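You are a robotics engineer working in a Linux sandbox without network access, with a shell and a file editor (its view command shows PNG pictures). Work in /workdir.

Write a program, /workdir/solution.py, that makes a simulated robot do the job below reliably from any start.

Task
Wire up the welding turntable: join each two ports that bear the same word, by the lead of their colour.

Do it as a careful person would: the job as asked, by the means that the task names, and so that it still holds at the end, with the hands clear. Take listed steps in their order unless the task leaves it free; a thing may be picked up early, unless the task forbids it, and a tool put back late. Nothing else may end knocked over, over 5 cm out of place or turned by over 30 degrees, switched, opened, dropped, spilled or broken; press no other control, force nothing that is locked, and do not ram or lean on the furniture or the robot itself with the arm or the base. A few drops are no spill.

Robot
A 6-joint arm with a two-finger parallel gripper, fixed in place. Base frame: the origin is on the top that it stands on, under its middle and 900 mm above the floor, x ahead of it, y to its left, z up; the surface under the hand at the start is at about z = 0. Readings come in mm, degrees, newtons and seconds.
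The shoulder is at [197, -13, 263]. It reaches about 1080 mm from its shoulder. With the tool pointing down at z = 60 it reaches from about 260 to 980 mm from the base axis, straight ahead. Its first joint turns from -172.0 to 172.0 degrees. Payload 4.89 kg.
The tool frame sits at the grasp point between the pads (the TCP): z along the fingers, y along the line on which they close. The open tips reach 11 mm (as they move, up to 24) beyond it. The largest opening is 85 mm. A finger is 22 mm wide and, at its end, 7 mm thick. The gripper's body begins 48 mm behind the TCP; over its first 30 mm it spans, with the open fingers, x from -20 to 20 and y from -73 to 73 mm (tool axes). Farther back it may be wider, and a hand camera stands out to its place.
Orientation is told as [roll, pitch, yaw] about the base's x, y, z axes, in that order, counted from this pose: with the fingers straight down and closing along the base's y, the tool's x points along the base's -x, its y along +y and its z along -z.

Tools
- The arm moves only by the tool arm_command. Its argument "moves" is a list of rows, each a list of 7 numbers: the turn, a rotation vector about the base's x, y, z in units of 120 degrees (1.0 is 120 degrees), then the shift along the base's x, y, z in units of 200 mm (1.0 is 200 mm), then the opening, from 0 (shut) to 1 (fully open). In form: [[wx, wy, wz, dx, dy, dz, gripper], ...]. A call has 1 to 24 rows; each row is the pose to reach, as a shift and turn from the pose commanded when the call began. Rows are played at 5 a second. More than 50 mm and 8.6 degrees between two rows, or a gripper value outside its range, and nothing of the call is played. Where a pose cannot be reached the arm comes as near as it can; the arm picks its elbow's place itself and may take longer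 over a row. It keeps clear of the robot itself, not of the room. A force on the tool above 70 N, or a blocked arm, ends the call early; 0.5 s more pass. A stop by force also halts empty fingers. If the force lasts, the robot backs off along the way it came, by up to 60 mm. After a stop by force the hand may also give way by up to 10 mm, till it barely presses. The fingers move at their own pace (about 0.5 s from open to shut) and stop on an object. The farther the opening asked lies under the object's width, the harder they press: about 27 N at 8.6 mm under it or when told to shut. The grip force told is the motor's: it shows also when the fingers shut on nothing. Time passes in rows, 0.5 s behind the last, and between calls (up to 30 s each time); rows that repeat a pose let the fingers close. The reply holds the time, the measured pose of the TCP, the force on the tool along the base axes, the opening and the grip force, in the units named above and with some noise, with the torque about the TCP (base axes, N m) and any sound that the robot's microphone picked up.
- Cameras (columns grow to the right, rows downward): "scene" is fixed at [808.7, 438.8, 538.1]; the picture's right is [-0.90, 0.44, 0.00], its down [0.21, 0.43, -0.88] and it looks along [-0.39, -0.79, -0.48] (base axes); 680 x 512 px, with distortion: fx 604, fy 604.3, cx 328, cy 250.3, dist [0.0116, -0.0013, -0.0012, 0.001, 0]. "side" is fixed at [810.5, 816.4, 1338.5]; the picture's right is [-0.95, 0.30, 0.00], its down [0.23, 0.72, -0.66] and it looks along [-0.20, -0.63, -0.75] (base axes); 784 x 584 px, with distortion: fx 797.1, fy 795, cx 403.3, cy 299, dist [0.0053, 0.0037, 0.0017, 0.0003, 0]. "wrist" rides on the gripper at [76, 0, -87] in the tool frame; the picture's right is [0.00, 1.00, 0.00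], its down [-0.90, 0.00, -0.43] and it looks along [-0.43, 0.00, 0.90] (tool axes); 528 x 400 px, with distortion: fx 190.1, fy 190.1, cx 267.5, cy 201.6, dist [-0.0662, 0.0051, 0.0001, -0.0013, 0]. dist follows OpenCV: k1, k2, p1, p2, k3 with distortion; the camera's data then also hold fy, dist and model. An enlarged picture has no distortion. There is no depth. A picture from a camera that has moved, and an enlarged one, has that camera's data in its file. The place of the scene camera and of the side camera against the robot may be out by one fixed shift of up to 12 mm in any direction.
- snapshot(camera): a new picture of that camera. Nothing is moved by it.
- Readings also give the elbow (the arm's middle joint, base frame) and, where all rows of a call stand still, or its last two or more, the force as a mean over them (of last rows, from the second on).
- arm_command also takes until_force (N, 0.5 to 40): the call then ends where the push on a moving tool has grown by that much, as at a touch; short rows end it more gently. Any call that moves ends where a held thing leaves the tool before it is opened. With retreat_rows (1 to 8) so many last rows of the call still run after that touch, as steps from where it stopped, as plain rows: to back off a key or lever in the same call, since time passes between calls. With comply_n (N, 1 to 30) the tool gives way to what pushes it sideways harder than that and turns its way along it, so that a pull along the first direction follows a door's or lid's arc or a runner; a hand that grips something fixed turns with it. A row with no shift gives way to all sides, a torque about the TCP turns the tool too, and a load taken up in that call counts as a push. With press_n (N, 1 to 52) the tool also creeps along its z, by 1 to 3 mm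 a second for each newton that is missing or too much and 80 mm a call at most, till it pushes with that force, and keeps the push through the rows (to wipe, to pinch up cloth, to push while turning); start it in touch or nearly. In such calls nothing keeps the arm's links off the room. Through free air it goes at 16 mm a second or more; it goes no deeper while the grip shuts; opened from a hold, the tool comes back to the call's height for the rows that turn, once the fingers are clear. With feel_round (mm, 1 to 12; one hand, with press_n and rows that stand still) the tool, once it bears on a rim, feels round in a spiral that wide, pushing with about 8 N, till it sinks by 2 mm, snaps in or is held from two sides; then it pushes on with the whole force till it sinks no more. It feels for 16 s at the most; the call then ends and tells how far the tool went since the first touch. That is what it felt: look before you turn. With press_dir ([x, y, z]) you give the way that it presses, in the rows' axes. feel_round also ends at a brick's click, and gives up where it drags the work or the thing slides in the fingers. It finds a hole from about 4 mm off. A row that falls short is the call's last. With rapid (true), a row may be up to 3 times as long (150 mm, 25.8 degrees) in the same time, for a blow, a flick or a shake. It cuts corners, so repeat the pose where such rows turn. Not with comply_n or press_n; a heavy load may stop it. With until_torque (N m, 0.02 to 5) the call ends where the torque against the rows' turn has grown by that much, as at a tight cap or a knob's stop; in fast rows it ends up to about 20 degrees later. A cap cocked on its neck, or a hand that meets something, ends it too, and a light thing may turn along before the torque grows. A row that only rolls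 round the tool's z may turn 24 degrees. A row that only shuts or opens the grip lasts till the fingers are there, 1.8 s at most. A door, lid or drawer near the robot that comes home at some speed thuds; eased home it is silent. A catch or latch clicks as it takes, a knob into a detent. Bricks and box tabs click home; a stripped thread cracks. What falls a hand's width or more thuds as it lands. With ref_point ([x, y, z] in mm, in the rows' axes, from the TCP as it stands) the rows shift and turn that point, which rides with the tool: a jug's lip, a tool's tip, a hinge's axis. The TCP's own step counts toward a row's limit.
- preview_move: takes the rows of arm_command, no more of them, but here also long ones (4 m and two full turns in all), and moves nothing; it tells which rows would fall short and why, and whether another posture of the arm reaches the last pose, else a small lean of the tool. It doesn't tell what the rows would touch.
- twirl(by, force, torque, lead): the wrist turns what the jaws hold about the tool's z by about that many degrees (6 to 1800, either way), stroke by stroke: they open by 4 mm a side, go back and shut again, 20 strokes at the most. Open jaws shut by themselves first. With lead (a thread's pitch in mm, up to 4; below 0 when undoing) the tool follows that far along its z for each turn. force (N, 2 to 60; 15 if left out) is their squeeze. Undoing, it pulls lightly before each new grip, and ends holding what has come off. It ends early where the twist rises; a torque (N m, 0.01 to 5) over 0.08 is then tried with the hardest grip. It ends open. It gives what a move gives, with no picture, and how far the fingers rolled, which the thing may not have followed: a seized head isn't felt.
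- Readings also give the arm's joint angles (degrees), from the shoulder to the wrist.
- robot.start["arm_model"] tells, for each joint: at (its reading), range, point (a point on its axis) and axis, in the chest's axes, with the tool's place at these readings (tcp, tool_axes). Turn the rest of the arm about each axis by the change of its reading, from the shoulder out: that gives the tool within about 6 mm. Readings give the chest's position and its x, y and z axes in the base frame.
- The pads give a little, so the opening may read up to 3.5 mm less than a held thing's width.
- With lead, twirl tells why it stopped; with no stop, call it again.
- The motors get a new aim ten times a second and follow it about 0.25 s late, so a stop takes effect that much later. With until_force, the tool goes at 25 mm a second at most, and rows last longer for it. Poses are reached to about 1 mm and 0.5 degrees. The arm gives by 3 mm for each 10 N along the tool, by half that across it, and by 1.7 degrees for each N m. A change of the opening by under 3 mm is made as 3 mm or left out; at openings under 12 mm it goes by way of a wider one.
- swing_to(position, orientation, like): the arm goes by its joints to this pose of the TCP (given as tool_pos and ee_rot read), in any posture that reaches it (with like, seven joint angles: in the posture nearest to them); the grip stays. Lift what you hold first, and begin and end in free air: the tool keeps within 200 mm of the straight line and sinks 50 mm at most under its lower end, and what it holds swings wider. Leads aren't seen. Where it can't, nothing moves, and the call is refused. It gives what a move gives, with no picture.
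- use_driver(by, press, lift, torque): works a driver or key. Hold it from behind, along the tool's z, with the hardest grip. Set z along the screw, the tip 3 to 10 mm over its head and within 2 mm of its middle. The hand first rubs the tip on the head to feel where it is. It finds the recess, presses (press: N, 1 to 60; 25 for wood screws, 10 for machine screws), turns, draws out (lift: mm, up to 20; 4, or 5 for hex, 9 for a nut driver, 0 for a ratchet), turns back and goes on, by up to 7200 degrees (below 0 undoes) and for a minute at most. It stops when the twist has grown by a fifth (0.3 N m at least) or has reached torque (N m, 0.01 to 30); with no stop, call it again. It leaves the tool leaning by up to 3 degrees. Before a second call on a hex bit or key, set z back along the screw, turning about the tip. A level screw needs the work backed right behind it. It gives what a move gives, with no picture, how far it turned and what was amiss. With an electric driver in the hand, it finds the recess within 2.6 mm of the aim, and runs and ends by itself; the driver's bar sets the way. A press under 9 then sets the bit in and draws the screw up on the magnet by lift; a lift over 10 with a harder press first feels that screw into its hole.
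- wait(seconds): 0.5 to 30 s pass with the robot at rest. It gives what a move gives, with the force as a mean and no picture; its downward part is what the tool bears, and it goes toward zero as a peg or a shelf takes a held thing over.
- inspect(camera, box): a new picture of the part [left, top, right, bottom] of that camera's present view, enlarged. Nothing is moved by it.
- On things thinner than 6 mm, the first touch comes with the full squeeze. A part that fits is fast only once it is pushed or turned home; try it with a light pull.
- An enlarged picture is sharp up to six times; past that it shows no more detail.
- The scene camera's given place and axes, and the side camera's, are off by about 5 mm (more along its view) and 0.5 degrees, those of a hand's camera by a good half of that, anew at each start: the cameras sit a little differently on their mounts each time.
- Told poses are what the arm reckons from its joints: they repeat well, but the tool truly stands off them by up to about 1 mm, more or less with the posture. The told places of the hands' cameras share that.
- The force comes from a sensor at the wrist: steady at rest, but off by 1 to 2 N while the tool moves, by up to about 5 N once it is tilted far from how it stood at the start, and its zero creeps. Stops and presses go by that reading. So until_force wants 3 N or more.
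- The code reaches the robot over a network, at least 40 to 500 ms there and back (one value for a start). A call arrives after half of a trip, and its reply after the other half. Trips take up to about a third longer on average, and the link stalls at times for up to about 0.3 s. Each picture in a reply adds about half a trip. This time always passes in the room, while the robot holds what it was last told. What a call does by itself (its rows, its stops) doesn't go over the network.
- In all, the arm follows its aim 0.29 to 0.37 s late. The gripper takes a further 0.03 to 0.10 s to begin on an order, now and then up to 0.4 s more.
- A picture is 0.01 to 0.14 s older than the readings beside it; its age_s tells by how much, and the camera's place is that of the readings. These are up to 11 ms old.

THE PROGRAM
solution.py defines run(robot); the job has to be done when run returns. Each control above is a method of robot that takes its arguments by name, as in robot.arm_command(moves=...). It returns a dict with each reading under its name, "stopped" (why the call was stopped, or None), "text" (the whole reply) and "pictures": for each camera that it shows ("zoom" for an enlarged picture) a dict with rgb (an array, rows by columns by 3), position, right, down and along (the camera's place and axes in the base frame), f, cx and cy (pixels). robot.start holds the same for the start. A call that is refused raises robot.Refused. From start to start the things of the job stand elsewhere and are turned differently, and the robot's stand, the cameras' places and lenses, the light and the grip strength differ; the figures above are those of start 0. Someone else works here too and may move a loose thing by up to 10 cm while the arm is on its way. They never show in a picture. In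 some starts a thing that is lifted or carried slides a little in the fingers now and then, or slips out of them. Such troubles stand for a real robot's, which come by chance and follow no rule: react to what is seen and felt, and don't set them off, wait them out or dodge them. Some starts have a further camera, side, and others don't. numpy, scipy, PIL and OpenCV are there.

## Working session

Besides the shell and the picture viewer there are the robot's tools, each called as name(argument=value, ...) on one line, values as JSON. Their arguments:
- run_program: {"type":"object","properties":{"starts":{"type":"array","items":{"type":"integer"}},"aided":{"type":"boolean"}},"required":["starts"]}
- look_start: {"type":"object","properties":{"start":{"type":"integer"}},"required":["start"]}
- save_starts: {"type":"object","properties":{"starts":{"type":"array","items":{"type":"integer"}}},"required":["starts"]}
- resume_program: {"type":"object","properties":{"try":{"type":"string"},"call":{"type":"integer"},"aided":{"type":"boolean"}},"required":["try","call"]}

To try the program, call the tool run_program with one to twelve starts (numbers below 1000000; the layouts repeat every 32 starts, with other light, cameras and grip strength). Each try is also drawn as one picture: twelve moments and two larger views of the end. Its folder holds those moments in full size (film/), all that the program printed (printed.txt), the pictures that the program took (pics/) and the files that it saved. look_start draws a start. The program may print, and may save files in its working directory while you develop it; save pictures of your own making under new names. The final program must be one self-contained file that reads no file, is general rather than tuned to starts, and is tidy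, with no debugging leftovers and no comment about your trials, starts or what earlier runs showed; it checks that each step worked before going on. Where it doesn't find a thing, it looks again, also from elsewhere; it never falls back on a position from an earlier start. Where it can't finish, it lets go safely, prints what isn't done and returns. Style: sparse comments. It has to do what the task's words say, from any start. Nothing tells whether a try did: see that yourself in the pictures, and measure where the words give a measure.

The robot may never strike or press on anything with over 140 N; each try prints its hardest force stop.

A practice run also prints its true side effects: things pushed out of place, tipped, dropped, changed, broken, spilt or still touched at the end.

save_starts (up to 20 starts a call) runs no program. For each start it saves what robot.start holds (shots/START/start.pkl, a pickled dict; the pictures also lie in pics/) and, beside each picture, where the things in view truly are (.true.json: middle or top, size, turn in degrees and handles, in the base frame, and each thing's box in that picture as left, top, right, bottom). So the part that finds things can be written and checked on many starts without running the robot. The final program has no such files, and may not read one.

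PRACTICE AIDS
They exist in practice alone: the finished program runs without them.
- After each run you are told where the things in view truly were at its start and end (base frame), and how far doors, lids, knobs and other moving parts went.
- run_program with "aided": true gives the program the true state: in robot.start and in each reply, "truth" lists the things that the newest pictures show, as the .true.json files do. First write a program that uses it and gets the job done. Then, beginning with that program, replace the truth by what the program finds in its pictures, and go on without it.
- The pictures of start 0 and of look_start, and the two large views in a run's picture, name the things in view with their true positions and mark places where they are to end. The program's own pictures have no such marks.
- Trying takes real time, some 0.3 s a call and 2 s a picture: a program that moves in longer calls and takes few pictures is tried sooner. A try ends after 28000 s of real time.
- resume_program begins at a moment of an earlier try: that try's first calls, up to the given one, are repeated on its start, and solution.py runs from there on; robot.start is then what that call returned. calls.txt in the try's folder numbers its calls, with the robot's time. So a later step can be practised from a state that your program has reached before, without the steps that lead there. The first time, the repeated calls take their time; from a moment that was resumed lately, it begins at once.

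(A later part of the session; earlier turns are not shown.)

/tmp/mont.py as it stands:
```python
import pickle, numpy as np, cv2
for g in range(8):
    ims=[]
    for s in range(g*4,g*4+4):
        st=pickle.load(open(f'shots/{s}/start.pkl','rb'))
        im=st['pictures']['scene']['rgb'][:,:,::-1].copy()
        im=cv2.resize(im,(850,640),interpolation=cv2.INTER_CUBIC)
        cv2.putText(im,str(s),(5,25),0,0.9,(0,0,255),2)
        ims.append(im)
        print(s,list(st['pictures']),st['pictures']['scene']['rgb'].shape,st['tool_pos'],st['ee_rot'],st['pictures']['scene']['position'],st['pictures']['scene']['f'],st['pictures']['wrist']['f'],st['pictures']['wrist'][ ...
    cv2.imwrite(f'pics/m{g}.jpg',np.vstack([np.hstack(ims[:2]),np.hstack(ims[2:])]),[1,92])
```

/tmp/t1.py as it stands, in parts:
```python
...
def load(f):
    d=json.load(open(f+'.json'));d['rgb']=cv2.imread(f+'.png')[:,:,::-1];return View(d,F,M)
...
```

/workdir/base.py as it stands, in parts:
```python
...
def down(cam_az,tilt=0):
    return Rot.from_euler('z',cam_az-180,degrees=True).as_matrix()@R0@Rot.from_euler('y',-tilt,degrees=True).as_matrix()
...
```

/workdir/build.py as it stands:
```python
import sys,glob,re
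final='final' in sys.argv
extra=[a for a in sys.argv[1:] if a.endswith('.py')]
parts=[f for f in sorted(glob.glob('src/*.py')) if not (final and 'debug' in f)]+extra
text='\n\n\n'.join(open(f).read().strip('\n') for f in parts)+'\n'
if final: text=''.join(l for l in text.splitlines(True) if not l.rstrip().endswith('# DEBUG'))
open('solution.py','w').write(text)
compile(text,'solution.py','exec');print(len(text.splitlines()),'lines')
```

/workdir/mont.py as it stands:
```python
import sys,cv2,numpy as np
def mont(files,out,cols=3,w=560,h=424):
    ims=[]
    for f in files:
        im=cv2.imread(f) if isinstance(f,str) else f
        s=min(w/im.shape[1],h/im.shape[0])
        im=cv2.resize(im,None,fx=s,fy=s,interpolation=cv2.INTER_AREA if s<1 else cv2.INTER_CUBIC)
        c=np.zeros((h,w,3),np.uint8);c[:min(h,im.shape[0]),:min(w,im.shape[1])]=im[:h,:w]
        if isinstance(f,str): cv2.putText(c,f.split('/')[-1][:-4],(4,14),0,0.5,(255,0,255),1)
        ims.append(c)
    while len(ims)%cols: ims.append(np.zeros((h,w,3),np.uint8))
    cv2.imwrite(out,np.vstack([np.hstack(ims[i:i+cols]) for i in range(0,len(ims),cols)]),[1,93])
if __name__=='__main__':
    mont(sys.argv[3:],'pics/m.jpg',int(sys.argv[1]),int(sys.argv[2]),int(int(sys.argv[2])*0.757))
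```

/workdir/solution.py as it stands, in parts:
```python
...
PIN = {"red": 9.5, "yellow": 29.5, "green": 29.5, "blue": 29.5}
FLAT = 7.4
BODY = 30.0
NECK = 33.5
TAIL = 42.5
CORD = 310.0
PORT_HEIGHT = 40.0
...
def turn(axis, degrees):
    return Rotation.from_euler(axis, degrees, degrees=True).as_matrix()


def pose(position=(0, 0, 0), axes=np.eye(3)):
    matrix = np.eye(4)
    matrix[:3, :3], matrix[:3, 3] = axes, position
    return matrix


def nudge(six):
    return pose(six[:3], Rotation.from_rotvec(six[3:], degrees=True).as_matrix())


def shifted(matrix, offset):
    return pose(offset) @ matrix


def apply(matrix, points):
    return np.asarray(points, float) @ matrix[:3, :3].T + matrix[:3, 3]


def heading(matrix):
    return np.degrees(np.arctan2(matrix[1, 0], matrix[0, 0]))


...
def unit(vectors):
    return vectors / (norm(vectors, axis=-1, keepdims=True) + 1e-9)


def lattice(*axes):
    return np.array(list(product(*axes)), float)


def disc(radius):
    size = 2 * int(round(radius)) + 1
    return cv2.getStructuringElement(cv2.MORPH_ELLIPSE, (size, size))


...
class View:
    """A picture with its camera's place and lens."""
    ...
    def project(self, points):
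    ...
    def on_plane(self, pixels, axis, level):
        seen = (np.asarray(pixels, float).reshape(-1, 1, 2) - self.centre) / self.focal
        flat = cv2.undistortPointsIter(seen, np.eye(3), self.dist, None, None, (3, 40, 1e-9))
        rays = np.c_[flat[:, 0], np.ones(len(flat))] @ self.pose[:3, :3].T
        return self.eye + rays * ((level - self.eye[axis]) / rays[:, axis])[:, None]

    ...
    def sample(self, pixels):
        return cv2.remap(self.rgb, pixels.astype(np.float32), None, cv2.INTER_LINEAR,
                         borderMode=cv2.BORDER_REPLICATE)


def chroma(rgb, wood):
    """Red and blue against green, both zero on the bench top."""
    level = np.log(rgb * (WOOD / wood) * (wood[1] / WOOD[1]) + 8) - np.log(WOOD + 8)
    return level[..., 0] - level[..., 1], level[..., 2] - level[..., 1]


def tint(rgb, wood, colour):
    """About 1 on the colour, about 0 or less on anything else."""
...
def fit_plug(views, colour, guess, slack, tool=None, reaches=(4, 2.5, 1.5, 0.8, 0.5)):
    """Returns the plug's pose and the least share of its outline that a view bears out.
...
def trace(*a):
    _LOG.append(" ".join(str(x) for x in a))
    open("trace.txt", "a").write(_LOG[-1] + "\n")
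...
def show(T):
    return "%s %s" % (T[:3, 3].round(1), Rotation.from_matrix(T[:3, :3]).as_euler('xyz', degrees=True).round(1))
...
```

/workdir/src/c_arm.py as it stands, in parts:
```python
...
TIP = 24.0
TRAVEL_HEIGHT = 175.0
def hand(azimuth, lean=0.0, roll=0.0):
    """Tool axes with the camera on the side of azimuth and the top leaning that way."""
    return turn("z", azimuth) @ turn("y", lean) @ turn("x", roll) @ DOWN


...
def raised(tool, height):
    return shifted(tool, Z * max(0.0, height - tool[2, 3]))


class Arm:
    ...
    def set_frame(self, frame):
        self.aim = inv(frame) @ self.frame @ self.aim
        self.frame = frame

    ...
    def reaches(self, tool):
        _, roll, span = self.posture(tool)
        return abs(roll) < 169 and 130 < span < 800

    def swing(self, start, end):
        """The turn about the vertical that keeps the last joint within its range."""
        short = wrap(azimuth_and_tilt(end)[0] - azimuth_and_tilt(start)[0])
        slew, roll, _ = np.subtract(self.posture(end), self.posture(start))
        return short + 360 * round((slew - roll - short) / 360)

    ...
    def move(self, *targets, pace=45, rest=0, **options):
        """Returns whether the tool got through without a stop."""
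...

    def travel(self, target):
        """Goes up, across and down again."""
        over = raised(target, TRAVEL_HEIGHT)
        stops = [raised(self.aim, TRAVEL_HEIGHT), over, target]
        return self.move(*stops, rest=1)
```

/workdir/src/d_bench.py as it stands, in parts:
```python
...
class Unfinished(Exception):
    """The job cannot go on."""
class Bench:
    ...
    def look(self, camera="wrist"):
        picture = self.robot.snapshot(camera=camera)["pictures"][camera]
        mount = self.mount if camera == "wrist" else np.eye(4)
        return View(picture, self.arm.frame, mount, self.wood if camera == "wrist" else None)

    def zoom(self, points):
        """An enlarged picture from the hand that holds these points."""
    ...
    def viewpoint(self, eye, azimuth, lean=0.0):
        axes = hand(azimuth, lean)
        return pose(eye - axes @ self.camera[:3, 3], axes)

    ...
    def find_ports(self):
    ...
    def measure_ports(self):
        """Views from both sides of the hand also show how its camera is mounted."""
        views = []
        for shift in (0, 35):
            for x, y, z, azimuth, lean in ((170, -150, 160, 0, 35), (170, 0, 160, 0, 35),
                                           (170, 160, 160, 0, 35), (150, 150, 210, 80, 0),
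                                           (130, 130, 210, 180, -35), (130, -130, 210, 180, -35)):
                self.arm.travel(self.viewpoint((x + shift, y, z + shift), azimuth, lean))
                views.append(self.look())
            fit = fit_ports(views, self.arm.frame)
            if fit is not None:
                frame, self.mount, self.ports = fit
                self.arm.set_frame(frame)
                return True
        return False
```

```bash
cd /workdir; python3 - <<'E'
s=open('src/c_arm.py').read()
s=s.replace('''        return abs(roll) < 169 and 130 < span < 800''','''        return abs(roll) < 168 and 150 < span < 800''')
s=s[:s.index('    def travel(self')]+'''    def travel(self, target):
        """Goes up, across (if need be by the middle of the bench) and gently down."""
        over = raised(target, TRAVEL_HEIGHT)
        if self.aim[2, 3] < TRAVEL_HEIGHT - 1:
            self.move(raised(self.aim, TRAVEL_HEIGHT), pace=25)
        if not self.move(over, rest=1):
            hub = (200, 0, TRAVEL_HEIGHT)
            self.move(pose(hub, self.aim[:3, :3]), pose(hub, over[:3, :3]))
            if not self.move(over, rest=1):
                return False
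        return target[2, 3] >= TRAVEL_HEIGHT or self.move(target, rest=1, until_force=10)
'''
open('src/c_arm.py','w').write(s)
s=open('src/d_bench.py').read()
s=s.replace('''                self.arm.set_frame(frame)
                return True
        return False
''','''                self.arm.set_frame(frame)
                top = lattice(range(40, 200, 4), range(-200, 200, 4), [0])
                self.wood = np.median(views[-1].sample(views[-1].project(top)[None])[0], 0)
                return True
        return False
''')
open('src/d_bench.py','w').write(s)
E
cat > src/b_survey.py <<'E'
# What lies on the bench

MAP_CORNER = np.array([-160, -560])
MAP_SIZE = (600, 1120)
BOX_HEIGHT = 114.0
CLUTTER_HEIGHT = 120.0


def plug_pattern():
    """Points of a plug seen from above, with the weights of its colour and of black there."""
    body = range(-2, -31, -4)
    parts = ((body, (-5.5, 0, 5.5), 1.0, 0), (body, (-11, 11), -0.7, 0),
             ((3, 6), (-5.5, 5.5), -0.3, 0), ((-36, -39), (-7, 7), -0.2, 0),
             ((-37, -39.5), (0,), -0.1, 0.25), ((-46, -49, -52), (0,), 0.25, 0),
             ((15, 20, 25), (0,), -0.15, 0))
    rows = [(x, y, 0, own / len(xs) / len(ys), black / len(xs) / len(ys))
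            for xs, ys, own, black in parts for x in xs for y in ys]
    return np.array(rows)[:, :3], np.array(rows)[:, 3:]


PLUG_PATTERN = plug_pattern()


def shades(view, colour, points):
    """How much of the colour, and how much black, the view shows at these points."""
    pixels = view.project(points)
    rgb = view.sample(pixels.reshape(-1, pixels.shape[-2], 2)).reshape(*pixels.shape[:-1], 3)
    own = np.clip(tint(rgb, view.wood, colour) / 0.7, 0, 1)
    black = np.clip(1.6 - 4 * rgb.max(-1) / view.wood.max(), 0, 1)
    return np.stack([own, black], -1) * view.inside(pixels)[..., None]


def ground(level):
    x, y = np.indices(MAP_SIZE) + MAP_CORNER[:, None, None]
    return np.stack([x, y, np.full(MAP_SIZE, level)], -1)


def cells(points):
    index = np.clip(np.round(points[..., :2] - MAP_CORNER), 0, np.subtract(MAP_SIZE, 1))
    return index[..., 0].astype(int), index[..., 1].astype(int)


def spot_plugs(view, colour):
    """Scores and poses of what looks like a plug of this colour lying on the bench."""
    grid = ground(FLAT)
    chart = shades(view, colour, grid).astype(np.float32)
    core = cv2.GaussianBlur(chart[..., 0], (0, 0), 4.5)
    core *= (cv2.GaussianBlur(chart[..., 0], (0, 0), 14) < 0.55) & (grid[..., 0] > 5)
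    points, weights = PLUG_PATTERN
    angles = np.arange(-180, 180, 4)
    spun = np.array([(points + BODY / 2 * X) @ turn("z", angle).T for angle in angles])
    found = []
    while core.max() > 0.55 and len(found) < 8:
        peak = grid[np.unravel_index(core.argmax(), MAP_SIZE)]
        middles = peak + lattice(range(-9, 10), range(-9, 10), [0])
        scores = (chart[cells(middles[:, None, None] + spun)] * weights).sum((2, 3))
        place, angle = np.unravel_index(scores.argmax(), scores.shape)
        axes = turn("z", angles[angle])
        found.append((scores.max(), pose(middles[place] + axes @ X * BODY / 2, axes)))
        core[norm(grid - peak, axis=-1) < 22] = 0
    return found


def middle_of(plug):
    return apply(plug, -BODY / 2 * X)


def at_port(port, gap=0.0):
    return pose(port + gap * X, turn("z", 180))


class Survey:
    """The plugs in and out of their ports, and the heights of what the hand must not meet."""

    def __init__(self, views, ports):
        self.views, self.ports = views, ports
        self.gaps = {(colour, end): self.gap(colour, port)
                     for colour in COLOURS for end, port in enumerate(ports[colour])}
        self.edge, self.fixed = self.fixed_things()
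        self.loose = {colour: self.loose_plugs(colour) for colour in COLOURS}

    def nearest_view(self, point):
        return min(self.views, key=lambda view: abs(view.eye[1] - point[1]))

    def gap(self, colour, port):
        """How far a plug in this port stands off the panel, or None where there is none."""
        points, weights = PLUG_PATTERN
        behind = points[:, 0] < -8
        gaps = np.arange(-3, PIN[colour] + 1, 0.5)
        places = np.array([apply(at_port(port + 2 * Z, gap), points[behind]) for gap in gaps])
        views = [view for view in self.views if view.inside(view.project(places)).all()]
        scores = np.mean([(shades(view, colour, places) * weights[behind]).sum((1, 2))
                          for view in views or self.views], 0)
        trace("   gap", colour, port[1].round(), scores.max().round(2), gaps[scores.argmax()]) if scores.max() > 0.25 else None  # DEBUG
        return gaps[scores.argmax()] if scores.max() > 0.55 else None

    def fixed_things(self):
        grid = ground(0)
        strange, seen = np.ones(MAP_SIZE, bool), np.zeros(MAP_SIZE, bool)
        for view in self.views:
            pixels = view.project(grid)
            rgb = cv2.blur(view.sample(pixels), (3, 3))
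            odd = (np.hypot(*chroma(rgb, view.wood)) > 0.27) | (rgb[..., 1] < 0.3 * view.wood[1])
            strange &= odd | ~view.inside(pixels)
            seen |= view.inside(pixels)
        x, y = grid[..., 0], grid[..., 1]
        edge = x[(seen & ~strange)[:, np.abs(y[0]) < 200].mean(1) > 0.5, 0].max(initial=200)
        clutter = strange & (x > 0) & (x < edge - 3)
        clutter = cv2.morphologyEx(clutter.astype(np.uint8), cv2.MORPH_OPEN, disc(15))
        heights = CLUTTER_HEIGHT * cv2.dilate(clutter, disc(5))
        heights[x[:, 0] > edge - 20] = heights[x[:, 0] == edge - 20]
        row = [port[1] for pair in self.ports.values() for port in pair]
        along = (y > min(row) - 44) & (y < max(row) + 44)
        heights[along & (x < 19)] = 6
        heights[(along | (y > 0)) & (x < 2.5)] = BOX_HEIGHT
        for (colour, end), gap in self.gaps.items():
            if gap is not None:
                aside = np.abs(y - self.ports[colour][end][1])
                heights[(aside < 10) & (x >= 2.5) & (x < gap + TAIL + 10)] = PORT_HEIGHT + 10
        return edge, heights

    def loose_plugs(self, colour):
        """From left to right."""
        plugged = [at_port(self.ports[colour][end], self.gaps[colour, end])
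                   for end in (0, 1) if self.gaps[colour, end] is not None]
        found = []
        for view in self.views:
            taken = [view.on_plane(view.project(middle_of(p)), 2, FLAT)[0] for p in plugged]
            for score, plug in spot_plugs(view, colour):
                middle = middle_of(plug)
                aside = abs(view.eye[1] - middle[1]) - abs(self.nearest_view(middle).eye[1] - middle[1])
                if score > 0.6 and aside < 50 and all(norm(middle - t) > 18 for t in taken):
                    found.append((score - aside / 300, plug))
        plugs = []
        for score, plug in sorted(found, key=lambda f: -f[0]):
            if all(norm(middle_of(plug) - middle_of(other)) > 25 for other in plugs):
                plugs.append(plug)
                trace("   loose", colour, round(score, 2), middle_of(plug)[:2].round(), round(heading(plug)))  # DEBUG
        return sorted(plugs[:2 - len(plugged)], key=lambda plug: plug[1, 3])

    def heights(self, but=None):
        """With the loose plugs, other than the given one."""
        heights = self.fixed.copy()
        for colour, plugs in self.loose.items():
            shape = np.r_[lattice(np.arange(-NECK, 0, 0.7), np.arange(-8, 8, 0.7), [0]),
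                          lattice(np.arange(0, PIN[colour], 0.7), np.arange(-4, 4, 0.7), [0])]
            for plug in plugs:
                if plug is not but:
                    index = cells(apply(plug, shape))
                    heights[index] = np.maximum(heights[index], 2 * FLAT)
        return heights

    def crowding(self, points, but=None):
        """For each point, whether every view of it shows a lead there."""
        crowded = np.zeros(points.shape[:-1], bool)
        pixels = [view.project(points) for view in self.views]
        insides = [view.inside(p) for view, p in zip(self.views, pixels)]
        rgbs = [view.sample(p) for view, p in zip(self.views, pixels)]
        for colour in set(COLOURS) - {but}:
            crowded |= np.all([(tint(rgb, view.wood, colour) > 0.4) | ~inside
                               for view, rgb, inside in zip(self.views, rgbs, insides)], 0)
        return crowded & np.any(insides, 0)
E
cat > src/e_grasp.py <<'E'
# Choosing a grasp

def hand_hull(opening):
    """Points on the outside of the gripper and its camera, in the tool frame."""
    gap = opening / 2
    outline = np.array([(11, gap, TIP), (11, gap + 7, TIP), (11, gap + 7, 18.1), (8, gap + 14, 18),
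                        (8, gap + 14, -6), (14, gap + 33, -18), (14, gap + 33, -34),
                        (14, 66, -65), (14, 66, -85)])
    side = np.concatenate([np.linspace(a, b, 4) for a, b in zip(outline, outline[1:])])
    fingers = [side * (x, y, 1) for x in (-1, 0, 1) for y in (-1, 1)]
    palm = lattice((-19.5, 19.5), (-30, -15, 0, 15, 30), (-28, -48, -68))
    wrist = [turn("z", angle) @ (38, 0, -88) for angle in range(0, 360, 30)]
    camera = lattice((-55, 62, 99), (-17, 0, 17), (-84, -128))
    return np.concatenate([*fingers, palm, wrist, camera])


def is_clear(heights, points):
    tops = heights[cells(points)]
    return not ((tops > 0) & (points[:, 2] < tops)).any()


def grip_pose(cable_side, lean, back, depth):
    """The tool in the plug's frame, leaning over the cord, its tips that deep past the axis."""
    axes = hand(180, lean) if cable_side else hand(0, -lean)
    return pose(np.array([-back, 0, -depth]) - TIP * axes[:, 2], axes)


def levelled(plug):
    """The same place and axis, with the plug's y level."""
    across = unit(np.cross(Z, plug[:3, 0]))
    return pose(plug[:3, 3], np.array([plug[:3, 0], across, np.cross(plug[:3, 0], across)]).T)


def room_at_panel(held):
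    """How far the hand stays off the panel with the plug home."""
    hull = apply(at_port(PORT_HEIGHT * Z) @ inv(held), hand_hull(2 * FLAT))
    return hull[hull[:, 2] < BOX_HEIGHT, 0].min()


def can_insert(arm, tool, held, port, end):
    """The hand fits and reaches there, and turns the way that does not wind up the cord."""
    home = at_port(port) @ inv(held)
    sense = 1 if end else -1
    natural = sense * ((sense * (180 - heading(tool @ held)) + 70) % 360 - 70)
    return (room_at_panel(held) > 1.5 and arm.reaches(shifted(home, -3 * X))
            and abs(arm.swing(tool, home) - natural) < 90)


@dataclass
class Grasp:
    tool: np.ndarray
    held: np.ndarray
    opening: float
    inserts: bool
    cost: float


def footprint(tool, opening):
    """The columns of air that the fingers go down through and sweep."""
    patch = lattice(np.linspace(-12, 12, 7), np.linspace(-1, 1, 17) * (opening / 2 + 8), [TIP])
    return apply(tool, patch) * (1, 1, 0) + np.outer((2.5, 15, 30), Z)[:, None]


def grasps(arm, survey, heights, colour, plug, end):
    """The ways to take this plug, best first."""
    plug, found = levelled(plug), []
    port = survey.ports[colour][end]
    leans = ((8, 18, 0.0), (0, 21, 0.3), (21, 14.5, 0.2), (26, 14.5, 0.7), (0, 15, 0.0),
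             (0, 7, 0.8), (0, 27, 0.8), (-15, 15, 0.5))
    for opening, floor, price in ((29, 0.8, 0.0), (23, 0.5, 0.4), (20, 0.3, 1.2), (23, 5.6, 1.5)):
        hull = hand_hull(opening)
        for cable_side, (lean, back, extra), roll in product(
                (True, False), leans, (0, -7, 7, -12, 12, -16, 16, -20, 20)):
            rolled = plug @ nudge([0, 0, 0, roll, 0, 0])
            lowest = apply(rolled @ grip_pose(cable_side, lean, back, 0), hull)[:, 2].min()
            depth = min(6.0, (lowest - floor) / np.cos(np.radians(roll)))
            grip = grip_pose(cable_side, lean, back, depth)
            tool = rolled @ grip
            if depth < 0.8 or not is_clear(heights, apply(tool, hull)) or not arm.reaches(tool):
                continue
            inserts = depth > 1.5 and back < 25 and can_insert(arm, tool, inv(grip), port, end)
            cost = price + extra + abs(roll) / 25 + max(0, 3 - depth) / 2 + 3 * (not inserts)
            found.append(Grasp(tool, inv(grip), opening, inserts, cost))
    for grasp in found:
        low, *high = survey.crowding(footprint(grasp.tool, grasp.opening), colour).mean(1)
        skims = apply(grasp.tool, hand_hull(grasp.opening))[:, 2].min() > 5.3
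        grasp.cost += (10 if skims else 50) * low + 15 * max(high)
    return sorted(found, key=lambda grasp: grasp.cost)
E
cat > src/f_job.py <<'E'
# The job

CARRY_HEIGHT = 78.0
SEATED = 2.5
SIDES = ("left", "right")


class Wiring(Bench):

    def __init__(self, robot):
        super().__init__(robot)
        self.survey = None
        self.setbacks = dict.fromkeys(product(COLOURS, (0, 1)), 0)

    def look_over_bench(self):
        views = []
        for y in sorted((-230, 0, 190), key=lambda y: y * -np.sign(self.arm.aim[1, 3])):
            self.arm.travel(self.viewpoint((100, y, 360), 180))
            views.append(self.zoom(lattice((-15, 320), (y - 230, y + 230), [0])))
        self.survey = Survey(views, self.ports)

    def open_ports(self):
        return [key for key, gap in self.survey.gaps.items() if gap is None or gap > SEATED]

    def options(self):
        """Each loose plug with its port and best grasp, and what it costs to take it next."""
        survey = self.survey
        for colour, plugs in survey.loose.items():
            free = [end for end in (0, 1) if survey.gaps[colour, end] is None]
            ends = free if len(free) == len(plugs) else [int(heading(p) > 0) for p in plugs]
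            for plug, end in zip(plugs, ends):
                ways = grasps(self.arm, survey, survey.heights(plug), colour, plug, end)
                if not ways:
                    continue
                cost = ways[0].cost + 2 * self.setbacks[colour, end]
                if len(free) == 2:
                    sense = -1 if end else 1
                    rest = self.ports[colour][end][1] + sense * 280
                    cost += 12 + np.mean([p[0, 3] for p in plugs]) / 12
                    cost += max(0, sense * (rest - plugs[-1 - end % len(plugs)][1, 3])) / 80
                    cost += max(0, abs(rest) - 220) / 25
                trace("   option", colour, end, round(cost, 1), round(ways[0].cost, 1), ways[0].inserts)  # DEBUG
                yield cost, colour, end, plug, ways[0]

    def measure_lying(self, colour, guess):
        around = apply(guess, lattice((-58, 18), (-32, 32), (0, 12)))
        view = self.zoom(around)
        sight = self.survey.nearest_view(guess[:3, 3]).eye - guess[:3, 3]
        fits = []
        for rise in (0, 5, 11, 18, 26):
            lifted = shifted(guess, sight * rise / sight[2])
            fits.append(fit_plug([view], colour, lifted, (4, 4, 2, 12, 5, 8)))
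            if fits[-1][1] > 0.7:
                break
        plug, share = max(fits, key=lambda fit: fit[1])
        trace("lying", show(plug), round(share, 2), "guess", show(guess), len(fits))  # DEBUG
        if share < 0.45:
            return None
        self.survey.views.append(view)
        return shifted(plug, Z * max(0, FLAT - middle_of(plug)[2]))

    def measure_held(self, colour, held):
        """The plug's pose in the tool frame, or None where it is not held."""
        tool = self.arm.tool
        if not 10 < self.arm.width < 18:
            return None
        view = self.zoom(apply(tool @ held, lattice((-44, 8), (-14, 14), (-9, 11))))
        fits = []
        for slide, pitch in ((0, 0), (5, 0), (-5, 0), (0, 15), (0, -15), (10, 0), (-10, 0)):
            guess = tool @ held @ nudge([slide, 0, 0, 0, pitch, 0])
            fits.append(fit_plug([view], colour, guess, (4, 1, 2, 3, 6, 1.5), tool))
            if fits[-1][1] > 0.75:
                break
        plug, share = max(fits, key=lambda fit: fit[1])
        trace("held", show(inv(tool @ held) @ plug), round(share, 2), len(fits))  # DEBUG
        if share < 0.45:
            return None
        plug = inv(tool) @ plug
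        across = unit(np.cross(held[:3, 2], plug[:3, 0]))
        return pose(plug[:3, 3], np.array([plug[:3, 0], across, np.cross(plug[:3, 0], across)]).T)

    def pick(self, colour, end, seen, grasp):
        """Returns the grasp with the plug lifted, or None."""
        arm = self.arm
        arm.opening = grasp.opening
        if not arm.travel(shifted(grasp.tool, 75 * Z)):
            return None
        plug = self.measure_lying(colour, seen)
        if plug is None:
            return None
        ways = grasps(arm, self.survey, self.survey.heights(seen), colour, plug, end)
        if not ways:
            return None
        hover, grasp = grasp, ways[min(len(ways) - 1, 2 * self.setbacks[colour, end])]
        trace("grasp", show(inv(plug) @ grasp.tool), grasp.opening, grasp.inserts, round(grasp.cost, 1))  # DEBUG
        arm.opening = grasp.opening
        if abs(arm.swing(hover.tool, grasp.tool)) > 30:
            arrived = arm.travel(shifted(grasp.tool, 75 * Z))
        else:
            arrived = arm.move(shifted(grasp.tool, 75 * Z), until_force=10)
        if not arrived:
            return None
        arm.move(grasp.tool, rest=1, until_force=6)
        short = arm.tool[2, 3] - grasp.tool[2, 3]
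        if short > 3:
            return None
        arm.grip(0)
        if not 12 < arm.width < 16.8:
            self.let_go()
            return None
        arm.move(shifted(arm.aim, Z * (CARRY_HEIGHT - plug[2, 3])), until_force=12)
        return grasp

    def let_go(self):
        self.arm.grip(26)
        self.arm.move(shifted(self.arm.aim, 40 * Z), pace=15)

    def put_down(self, colour, end, held):
        """Lays the plug on a free spot from where it can be taken better."""
        arm, survey = self.arm, self.survey
        now = arm.aim @ held
        other = survey.gaps[colour, 1 - end]
        sense = 1 if end else -1
        room = lattice(range(-50, 35, 6), range(-30, 31, 6), [-5])
        spots = []
        for x, dy, more in product(range(90, int(survey.edge) - 50, 15), range(-120, 121, 15),
                                   (0, 15, 30)):
            spot = pose((x, now[1, 3] + dy, FLAT), turn("z", sense * (90 + more)))
            tail = apply(spot, -TAIL * X)
            if other is not None:
                if norm(tail - self.ports[colour][1 - end] - TAIL * X) > CORD - 50:
                    continue
            if survey.fixed[cells(apply(spot, room * 1.6))].any():
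                continue
            if arm.reaches(spot @ inv(held)) and abs(arm.swing(arm.aim, spot @ inv(held))) < 150:
                crowded = survey.crowding(apply(spot, room)[None], colour).mean()
                spots.append((40 * crowded + norm(spot[:2, 3] - now[:2, 3]) / 60, spot))
        spot = min(spots, key=lambda s: s[0], default=(0, levelled(now)))[1]
        spot[2, 3] = now[2, 3]
        trace("put down", show(spot))  # DEBUG
        self.carry(spot, held)
        lowest = apply(arm.aim, hand_hull(2 * FLAT))[:, 2].min()
        drop = min(lowest - 0.8, middle_of(arm.aim @ held)[2] - FLAT - 0.3)
        arm.move(shifted(arm.aim, -drop * Z), until_force=6)
        self.let_go()

    def carry(self, plug, held):
        """Away from the panel first, and only then round."""
        arm = self.arm
        away = shifted(arm.aim, X * max(0, 85 - middle_of(arm.aim @ held)[0]))
        return arm.move(away, plug @ inv(held), until_force=12)

    def push_home(self, colour, port, held):
        """Pushes in short steps, giving way sideways. Returns the gap that is left."""
        arm = self.arm
        home = at_port(port) @ inv(held)
        slip = max(0, room_at_panel(held) - 1.5)
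        arm.move(shifted(home, (PIN[colour] + 3) * X), rest=2, until_force=8)
        zero, gap, stalls = arm.force, PIN[colour] + 3, 0
        while stalls < 3 and gap > -slip:
            arm.move(shifted(home, (gap - 6.5 - stalls / 2) * X), pace=3, rest=1)
            push = arm.force - zero
            last, gap = gap, (arm.tool - home)[0, 3]
            if "snap" in arm.reply["text"] or "click" in arm.reply["text"]:
                return 0.0
            stalls = stalls + 1 if last - gap < 0.7 else 0
            if gap < PIN[colour] - 2:
                home = shifted(home, 0.12 * push * (0, 1, 1))
        return max(gap, 1.0)

    def insert(self, colour, end, held):
        arm, port = self.arm, self.ports[colour][end]
        before = port + (PIN[colour] + 18) * X
        if not self.carry(at_port(before + (CARRY_HEIGHT - port[2]) * Z, 20), held):
            return self.put_down(colour, end, held)
        arm.move(at_port(before, 8) @ inv(held), rest=1, until_force=10)
        for offset in ((0, 0), (0, 1.5), (0, -1.5), (1.5, 0), (-1.5, 0)):
            found = self.measure_held(colour, held)
            if found is None:
                break
            held = found
            arm.move(at_port(before, -8) @ inv(held), until_force=10)
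            gap = self.push_home(colour, port + (0, *offset), held)
            trace("pushed", colour, end, round(gap, 1))  # DEBUG
            if gap < PIN[colour] - 4:
                arm.move(shifted(arm.aim, X * (arm.tool - arm.aim)[0, 3]), pace=3)
                return self.let_go()
            arm.move(at_port(before, 8) @ inv(held), pace=10, rest=1)
        arm.move(shifted(arm.aim, (CARRY_HEIGHT - port[2]) * Z), until_force=12)
        self.put_down(colour, end, held)

    def step(self):
        choice = min(self.options(), key=lambda option: option[0], default=None)
        if choice is None:
            raise Unfinished("no plug can be taken")
        _, colour, end, plug, grasp = choice
        trace("== take", colour, end)  # DEBUG
        grasp = self.pick(colour, end, plug, grasp)
        if grasp is None:
            self.setbacks[colour, end] += 1
            return
        held = self.measure_held(colour, grasp.held)
        if held is None:
            self.setbacks[colour, end] += 1
            self.put_down(colour, end, grasp.held)
        elif grasp.inserts and can_insert(self.arm, self.arm.aim, held, self.ports[colour][end], end):
            self.insert(colour, end, held)
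        else:
            self.put_down(colour, end, held)

    def wire_up(self):
        self.find_ports()
        self.look_over_bench()
        for _ in range(14):
            if not self.open_ports():
                return
            self.step()
            self.look_over_bench()
            self.look("scene")  # DEBUG


def run(robot):
    job = Wiring(robot)
    try:
        job.wire_up()
    except Unfinished as trouble:
        print("Stopped:", trouble)
    print("open:", job.open_ports())
E
python3 - <<'E'
import pickle,sys,time,os
os.chdir('/workdir')
os.system('python3 build.py')
import types
m=types.ModuleType('m');sys.modules['m']=m
exec(open('solution.py').read(),m.__dict__)
m.trace=print
for s in (15,30):
    d=pickle.load(open(f'runs/007_start{s}/survey.pkl','rb'))
    views=[]
    for v in d['views']:
        w=m.View.__new__(m.View);w.__dict__.update(v);views.append(w)
    wood=m.np.median(views[1].rgb[100:300].reshape(-1,3),0)
    for w in views:w.wood=wood
    t=time.time();S=m.Survey(views,d['ports']);print(time.time()-t,S.edge)
    class R: start=pickle.load(open(f'shots/{s}/start.pkl','rb'))
    J=m.Wiring(R);J.arm.set_frame(d['frame']);J.ports=d['ports'];J.survey=S
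    t=time.time();o=list(J.options());print(time.time()-t)
    for c,col,e,p,g in o: print(col,e,m.show(m.inv(p)@g.tool),g.opening)
    m.cv2.imwrite(f'pics/h{s}.png',(S.heights()**.5*22).astype('uint8'))
os.system('python3 mont.py 2 800 pics/h15.png pics/h30.png')
E
```

```text
1081 lines
   loose red 1.44 [ 164. -176.] -88
   loose red 1.44 [170. 183.] 88
   loose red 0.9 [359. 414.] -104
   loose red 0.81 [154. 508.] 72
   loose red 0.77 [302. 409.] 0
   loose red 0.7 [157. 359.] 164
   loose yellow 1.43 [  58. -109.] -64
   loose yellow 1.33 [ 10. 243.] 92
   loose green 1.48 [14. 93.] 88
   loose green 1.46 [  50. -267.] -76
   loose blue 1.46 [ 206. -108.] -88
   loose blue 1.44 [213. 252.] 88
6.347530126571655 375
   option red 0 26.0 0.0 True
   option red 1 33.3 0.0 True
   option yellow 0 16.7 1.6 True
   option green 0 24.1 3.5 False
   option blue 0 35.8 0.0 True
   option blue 1 29.5 0.0 True
1.348752737045288
red 0 [-21.3   0.   18.7] [180.   8. 180.] 29
red 1 [-21.3   0.   18.7] [180.  -8.   0.] 29
yellow 0 [-21.3   4.6  21.7] [-167.9    7.8 -178.3] 23
green 0 [-8.8 -0.  19.4] [180. -15. 180.] 29
blue 0 [-21.3   0.   18.7] [180.   8. 180.] 29
blue 1 [-21.3   0.   18.7] [180.  -8.   0.] 29
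   loose red 1.44 [191. -53.] -72
   loose red 1.43 [103. 298.] 96
   loose red 0.75 [302. 422.] 12
   loose red 0.7 [154. 512.] 72
   loose red 0.68 [158. 363.] 164
   loose yellow 1.46 [ 45. -71.] -88
   loose yellow 1.45 [ 31. 290.] 92
   loose green 1.41 [169. 205.] 88
   loose green 1.41 [ 146. -149.] -84
   loose green 0.63 [  49. -500.] -16
   loose blue 1.41 [ 192. -209.] -92
   loose blue 1.4 [220. 149.] 84
6.841164827346802 371
   option red 0 27.1 2.7 True
   option red 1 33.4 0.4 True
   option yellow 0 19.8 4.6 False
   option green 0 29.8 0.0 True
   option green 1 25.6 0.4 True
   option blue 0 37.1 0.0 True
   option blue 1 29.2 0.0 True
1.5759963989257812
red 0 [-21.3  -2.5  20.5] [172.9   7.9 179. ] 23
red 1 [-23.1   0.   19.7] [180. -21.   0.] 29
yellow 0 [-15.    6.1  21.3] [-164.    0.  180.] 23
green 0 [-21.3  -0.   18.7] [180.   8. 180.] 29
green 1 [-23.1   0.   19.7] [180. -21.   0.] 29
blue 0 [-21.3   0.   18.7] [180.   8. 180.] 29
blue 1 [-21.3   0.   18.7] [180.  -8.   0.] 29
```

View /workdir/pics/m.jpg

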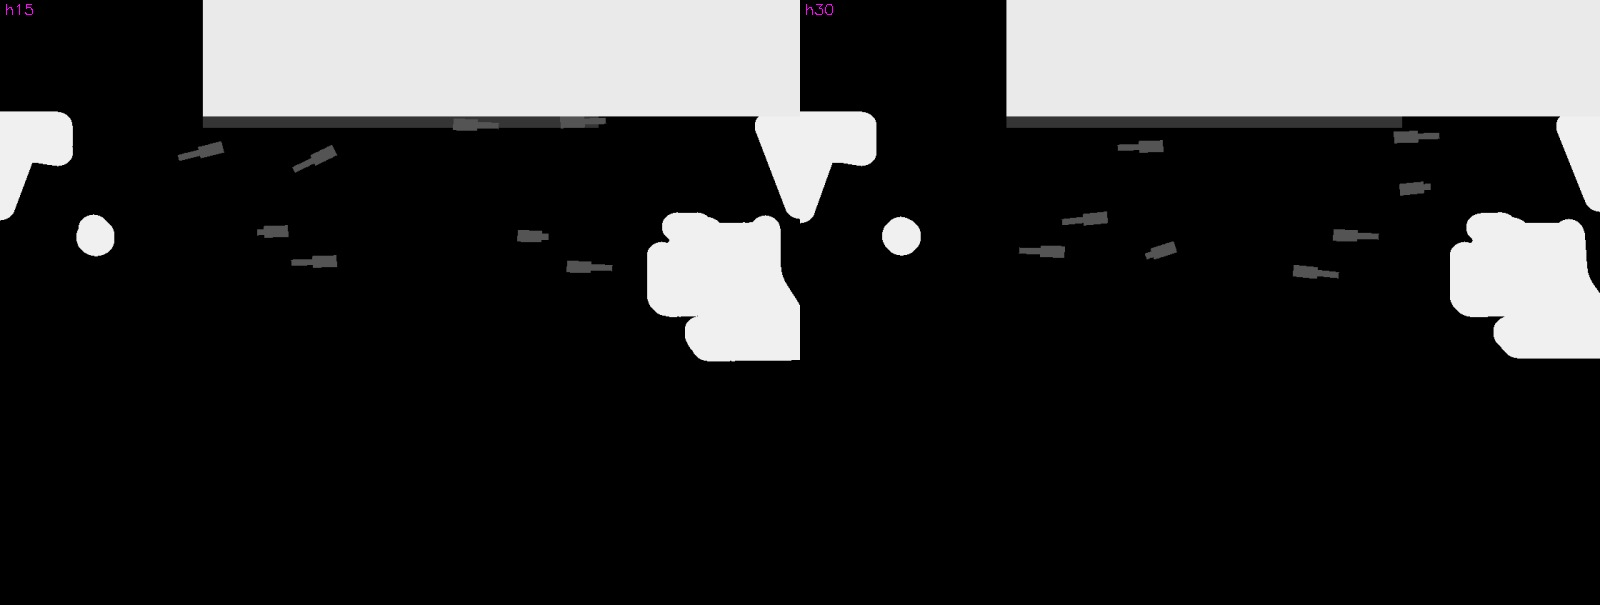

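```bash
cd /workdir; python3 - <<'E'
s=open('src/b_survey.py').read()
a=s.index('def shades(');b=s.index('def middle_of')
s=s[:a]+'''def shades(rgb, wood, colour):
    """How much of the colour, and how much black, there is."""
    own = np.clip(tint(rgb, wood, colour) / 0.7, 0, 1)
    black = np.clip(1.6 - 4 * rgb.max(-1) / wood.max(), 0, 1)
    return np.stack([own, black], -1).astype(np.float32)


def cells(points):
    index = np.clip(np.round(points[..., :2] - MAP_CORNER), 0, np.subtract(MAP_SIZE, 1))
    return index[..., 0].astype(int), index[..., 1].astype(int)


def spot_plugs(chart, allowed):
    """Scores and poses of what looks like a plug in a map of shades."""
    core = cv2.GaussianBlur(chart[..., 0], (0, 0), 4.5) * allowed
    points, weights = PLUG_PATTERN
    angles = np.arange(-180, 180, 4)
    spun = np.array([(points + BODY / 2 * X) @ turn("z", angle).T for angle in angles])
    found = []
    while core.max() > 0.55 and len(found) < 6:
        peak = np.unravel_index(core.argmax(), MAP_SIZE)
        middles = GRID[peak] + lattice(range(-8, 9), range(-8, 9), [0])
        scores = (chart[cells(middles[:, None, None] + spun)] * weights).sum((2, 3))
        place, angle = np.unravel_index(scores.argmax(), scores.shape)
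        axes = turn("z", angles[angle])
        found.append((scores.max(), pose(middles[place] + axes @ X * BODY / 2, axes)))
        cv2.circle(core, (int(peak[1]), int(peak[0])), 22, 0, -1)
    return found


'''+s[b:]
s=s.replace('''MAP_CORNER = np.array([-160, -560])
MAP_SIZE = (600, 1120)
''','''MAP_CORNER = np.array([-120, -520])
MAP_SIZE = (520, 1000)
GRID = np.dstack([*(np.indices(MAP_SIZE) + MAP_CORNER[:, None, None]), np.full(MAP_SIZE, FLAT)])
''')
s=s.replace('''        self.views, self.ports = views, ports
''','''        self.views, self.ports, self.wood = views, ports, views[0].wood
        pixels = [view.project(GRID) for view in views]
        self.charts = [(view, view.sample(p), view.inside(p)) for view, p in zip(views, pixels)]
''')
s=s.replace('''        scores = np.mean([(shades(view, colour, places) * weights[behind]).sum((1, 2))
                          for view in views or self.views], 0)
''','''        seen = [shades(view.sample(view.project(places)), self.wood, colour)
                for view in views or [self.nearest_view(port)]]
        scores = (np.mean(seen, 0) * weights[behind]).sum((1, 2))
''')
a=s.index('    def fixed_things');b=s.index('        clutter = strange')
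s=s[:a]+'''    def fixed_things(self):
        x, y = GRID[..., 0], GRID[..., 1]
        strange = np.ones(MAP_SIZE, bool)
        for view, rgb, inside in self.charts:
            rgb = cv2.blur(rgb, (3, 3))
            odd = (np.hypot(*chroma(rgb, self.wood)) > 0.27) | (rgb[..., 1] < 0.3 * self.wood[1])
            strange &= odd | ~inside
            if view is self.nearest_view(Z):
                light = np.median(rgb[:, np.abs(y[0]) < 200, 0], 1)
                edge = x[np.argmax((light - np.roll(light, -5)) * (np.abs(x[:, 0] - 250) < 90)), 0] + 5
'''+s[b:]
s=s.replace('''        for view in self.views:
            taken =''','''        allowed = (GRID[..., 0] > 4) & (self.fixed < CLUTTER_HEIGHT)
        for view, rgb, inside in self.charts:
            taken =''')
s=s.replace("spot_plugs(view, colour):\n                middle","spot_plugs(shades(rgb, self.wood, colour), allowed & inside):\n                middle")
s=s.replace("score > 0.6 and aside","score > 0.8 and aside")
s=s.replace('''            return None
        self.survey.views.append(view)''','')
open('src/b_survey.py','w').write(s)
E
python3 build.py
cat > tr.sh <<'E'
#!/bin/bash
# tr.sh run start [pattern]
f=$(ls -d /workdir/runs/$1_start$2)/trace.txt
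if [ -z "$3" ]; then grep -vE "^   (t[0-9]|gap|loose|option)" $f | cut -c1-170; else grep -E "$3" $f | cut -c1-200; fi
E
chmod +x tr.sh
```

```text
1075 lines
```

run_program(starts=[17,5])

```text
start 17: the program ran to its end; ended at 827 s after 383 calls; force stops 0; side effects: none; picture: runs/009_start17/film.png
truly, at the start (base frame, mm): red lead middle [568.0, -123.0, 3.0]; red plug middle [693.0, -251.0, 7.0], turned -135.0 degrees; red plug middle [442.0, 4.0, 7.0], turned -135.0 degrees; yellow lead middle [437.0, -138.0, 3.0]; yellow plug middle [580.0, -261.0, 7.0], turned -131.0 degrees; yellow plug middle [294.0, -14.0, 7.0], turned -131.0 degrees; blue lead middle [602.0, -90.0, 3.0]; blue plug middle [736.0, -224.0, 7.0], turned -135.0 degrees; blue plug middle [468.0, 43.0, 7.0], turned -135.0 degrees; green lead middle [598.0, -244.0, 3.0]; green plug middle [734.0, -375.0, 7.0], turned -134.0 degrees; green plug middle [461.0, -113.0, 7.0], turned -134.0 degrees; hammer middle [198.0, -368.0, 16.0], turned -45.0 degrees; fresh filter middle [837.0, -436.0, 43.0], turned 135.0 degrees
truly, at the end (base frame, mm): red lead middle [634.0, -301.0, 28.0]; red plug middle [630.0, -425.0, 40.0], turned 137.0 degrees; red plug middle [517.0, -312.0, 40.0], turned -45.0 degrees; yellow lead middle [589.0, -245.0, 24.0]; yellow plug middle [561.0, -371.0, 40.0], turned 136.0 degrees; yellow plug middle [483.0, -277.0, 40.0], turned -43.0 degrees; blue lead middle [585.0, -102.0, 3.0]; blue plug middle [734.0, -217.0, 7.0], turned -124.0 degrees; blue plug middle [449.0, 30.0, 7.0], turned -136.0 degrees; green lead middle [440.0, -105.0, 25.0]; green plug middle [442.0, -251.0, 40.0], turned 135.0 degrees; green plug middle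 [309.0, -89.0, 38.0], turned -31.0 degrees; fresh filter middle [837.0, -436.0, 43.0], turned 135.0 degrees; brass wing nut middle [799.0, -611.0, 91.0], turned 135.0 degrees; intake cowl middle [858.0, -669.0, 162.0], turned 135.0 degrees; extractor housing middle [858.0, -669.0, 96.0], turned 135.0 degrees
truly, parts that move: right workbench drawer slides from 0 (shut) to 415 (open) mm: 0 at the start, 0 to 0 on the way, 0 at the end; left workbench drawer slides from 0 (shut) to 415 (open) mm: 0 at the start, 0 to 0 on the way, 0 at the end; vice jaw slides from 0 (shut) to 80 (open) mm: 0 at the start, 0 to 0 on the way, 0 at the end; vice screw bar turns from 0 (shut) to 200 (open) degrees: -0 at the start, -0 to -0 on the way, -0 at the end
open: [('yellow', 1), ('green', 1), ('blue', 0), ('blue', 1)]

start 5: the program ran to its end; ended at 766 s after 405 calls; force stops 0; side effects: none; picture: runs/009_start5/film.png
truly, at the start (base frame, mm): red lead middle [555.0, 312.0, 3.0]; red plug middle [734.0, 304.0, 7.0], turned -93.0 degrees; red plug middle [377.0, 321.0, 7.0], turned -93.0 degrees; yellow lead middle [439.0, 189.0, 3.0]; yellow plug middle [626.0, 209.0, 7.0], turned -84.0 degrees; yellow plug middle [251.0, 169.0, 7.0], turned -84.0 degrees; blue lead middle [411.0, 344.0, 3.0]; blue plug middle [600.0, 346.0, 7.0], turned -90.0 degrees; blue plug middle [222.0, 343.0, 7.0], turned -90.0 degrees; green lead middle [481.0, 272.0, 3.0]; green plug middle [669.0, 258.0, 7.0], turned -94.0 degrees; green plug middle [292.0, 285.0, 7.0], turned -94.0 degrees; hammer middle [350.0, -120.0, 16.0], turned 0.0 degrees; ear defenders middle [900.0, -120.0, 41.0], turned -90.0 degrees; brass wing nut middle [947.0, 133.0, 91.0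], turned -180.0 degrees
truly, at the end (base frame, mm): red lead middle [612.0, 236.0, 27.0]; red plug middle [696.0, 146.0, 40.0], turned -178.0 degrees; red plug middle [536.0, 145.0, 40.0], turned 1.0 degrees; yellow lead middle [541.0, 239.0, 24.0]; yellow plug middle [609.0, 135.0, 40.0], turned -179.0 degrees; yellow plug middle [488.0, 134.0, 40.0], turned 0.0 degrees; blue lead middle [410.0, 337.0, 3.0]; blue plug middle [598.0, 347.0, 7.0], turned -83.0 degrees; blue plug middle [221.0, 337.0, 7.0], turned -91.0 degrees; green lead middle [330.0, 227.0, 30.0]; green plug middle [440.0, 135.0, 40.0], turned 180.0 degrees; green plug middle [230.0, 134.0, 40.0], turned 1.0 degrees; fresh filter middle [850.0, 283.0, 43.0], turned 180.0 degrees; brass wing nut middle [947.0, 133.0, 91.0], turned -180.0 degrees; intake cowl middle [1030.0, 133.0, 162.0], turned 180.0 degrees; extractor housing middle [1030.0, 133.0, 96.0], turned 180.0 degrees
truly, parts that move: right workbench drawer slides from 0 (shut) to 415 (open) mm: 0 at the start, 0 to 0 on the way, 0 at the end; vice jaw slides from 0 (shut) to 80 (open) mm: 0 at the start, 0 to 0 on the way, 0 at the end; vice screw bar turns from 0 (shut) to 200 (open) degrees: -0 at the start, -0 to -0 on the way, -0 at the end; left workbench drawer slides from 0 (shut) to 415 (open) mm: 0 at the start, 0 to 0 on the way, 0 at the end
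open: [('blue', 0), ('blue', 1)]
```

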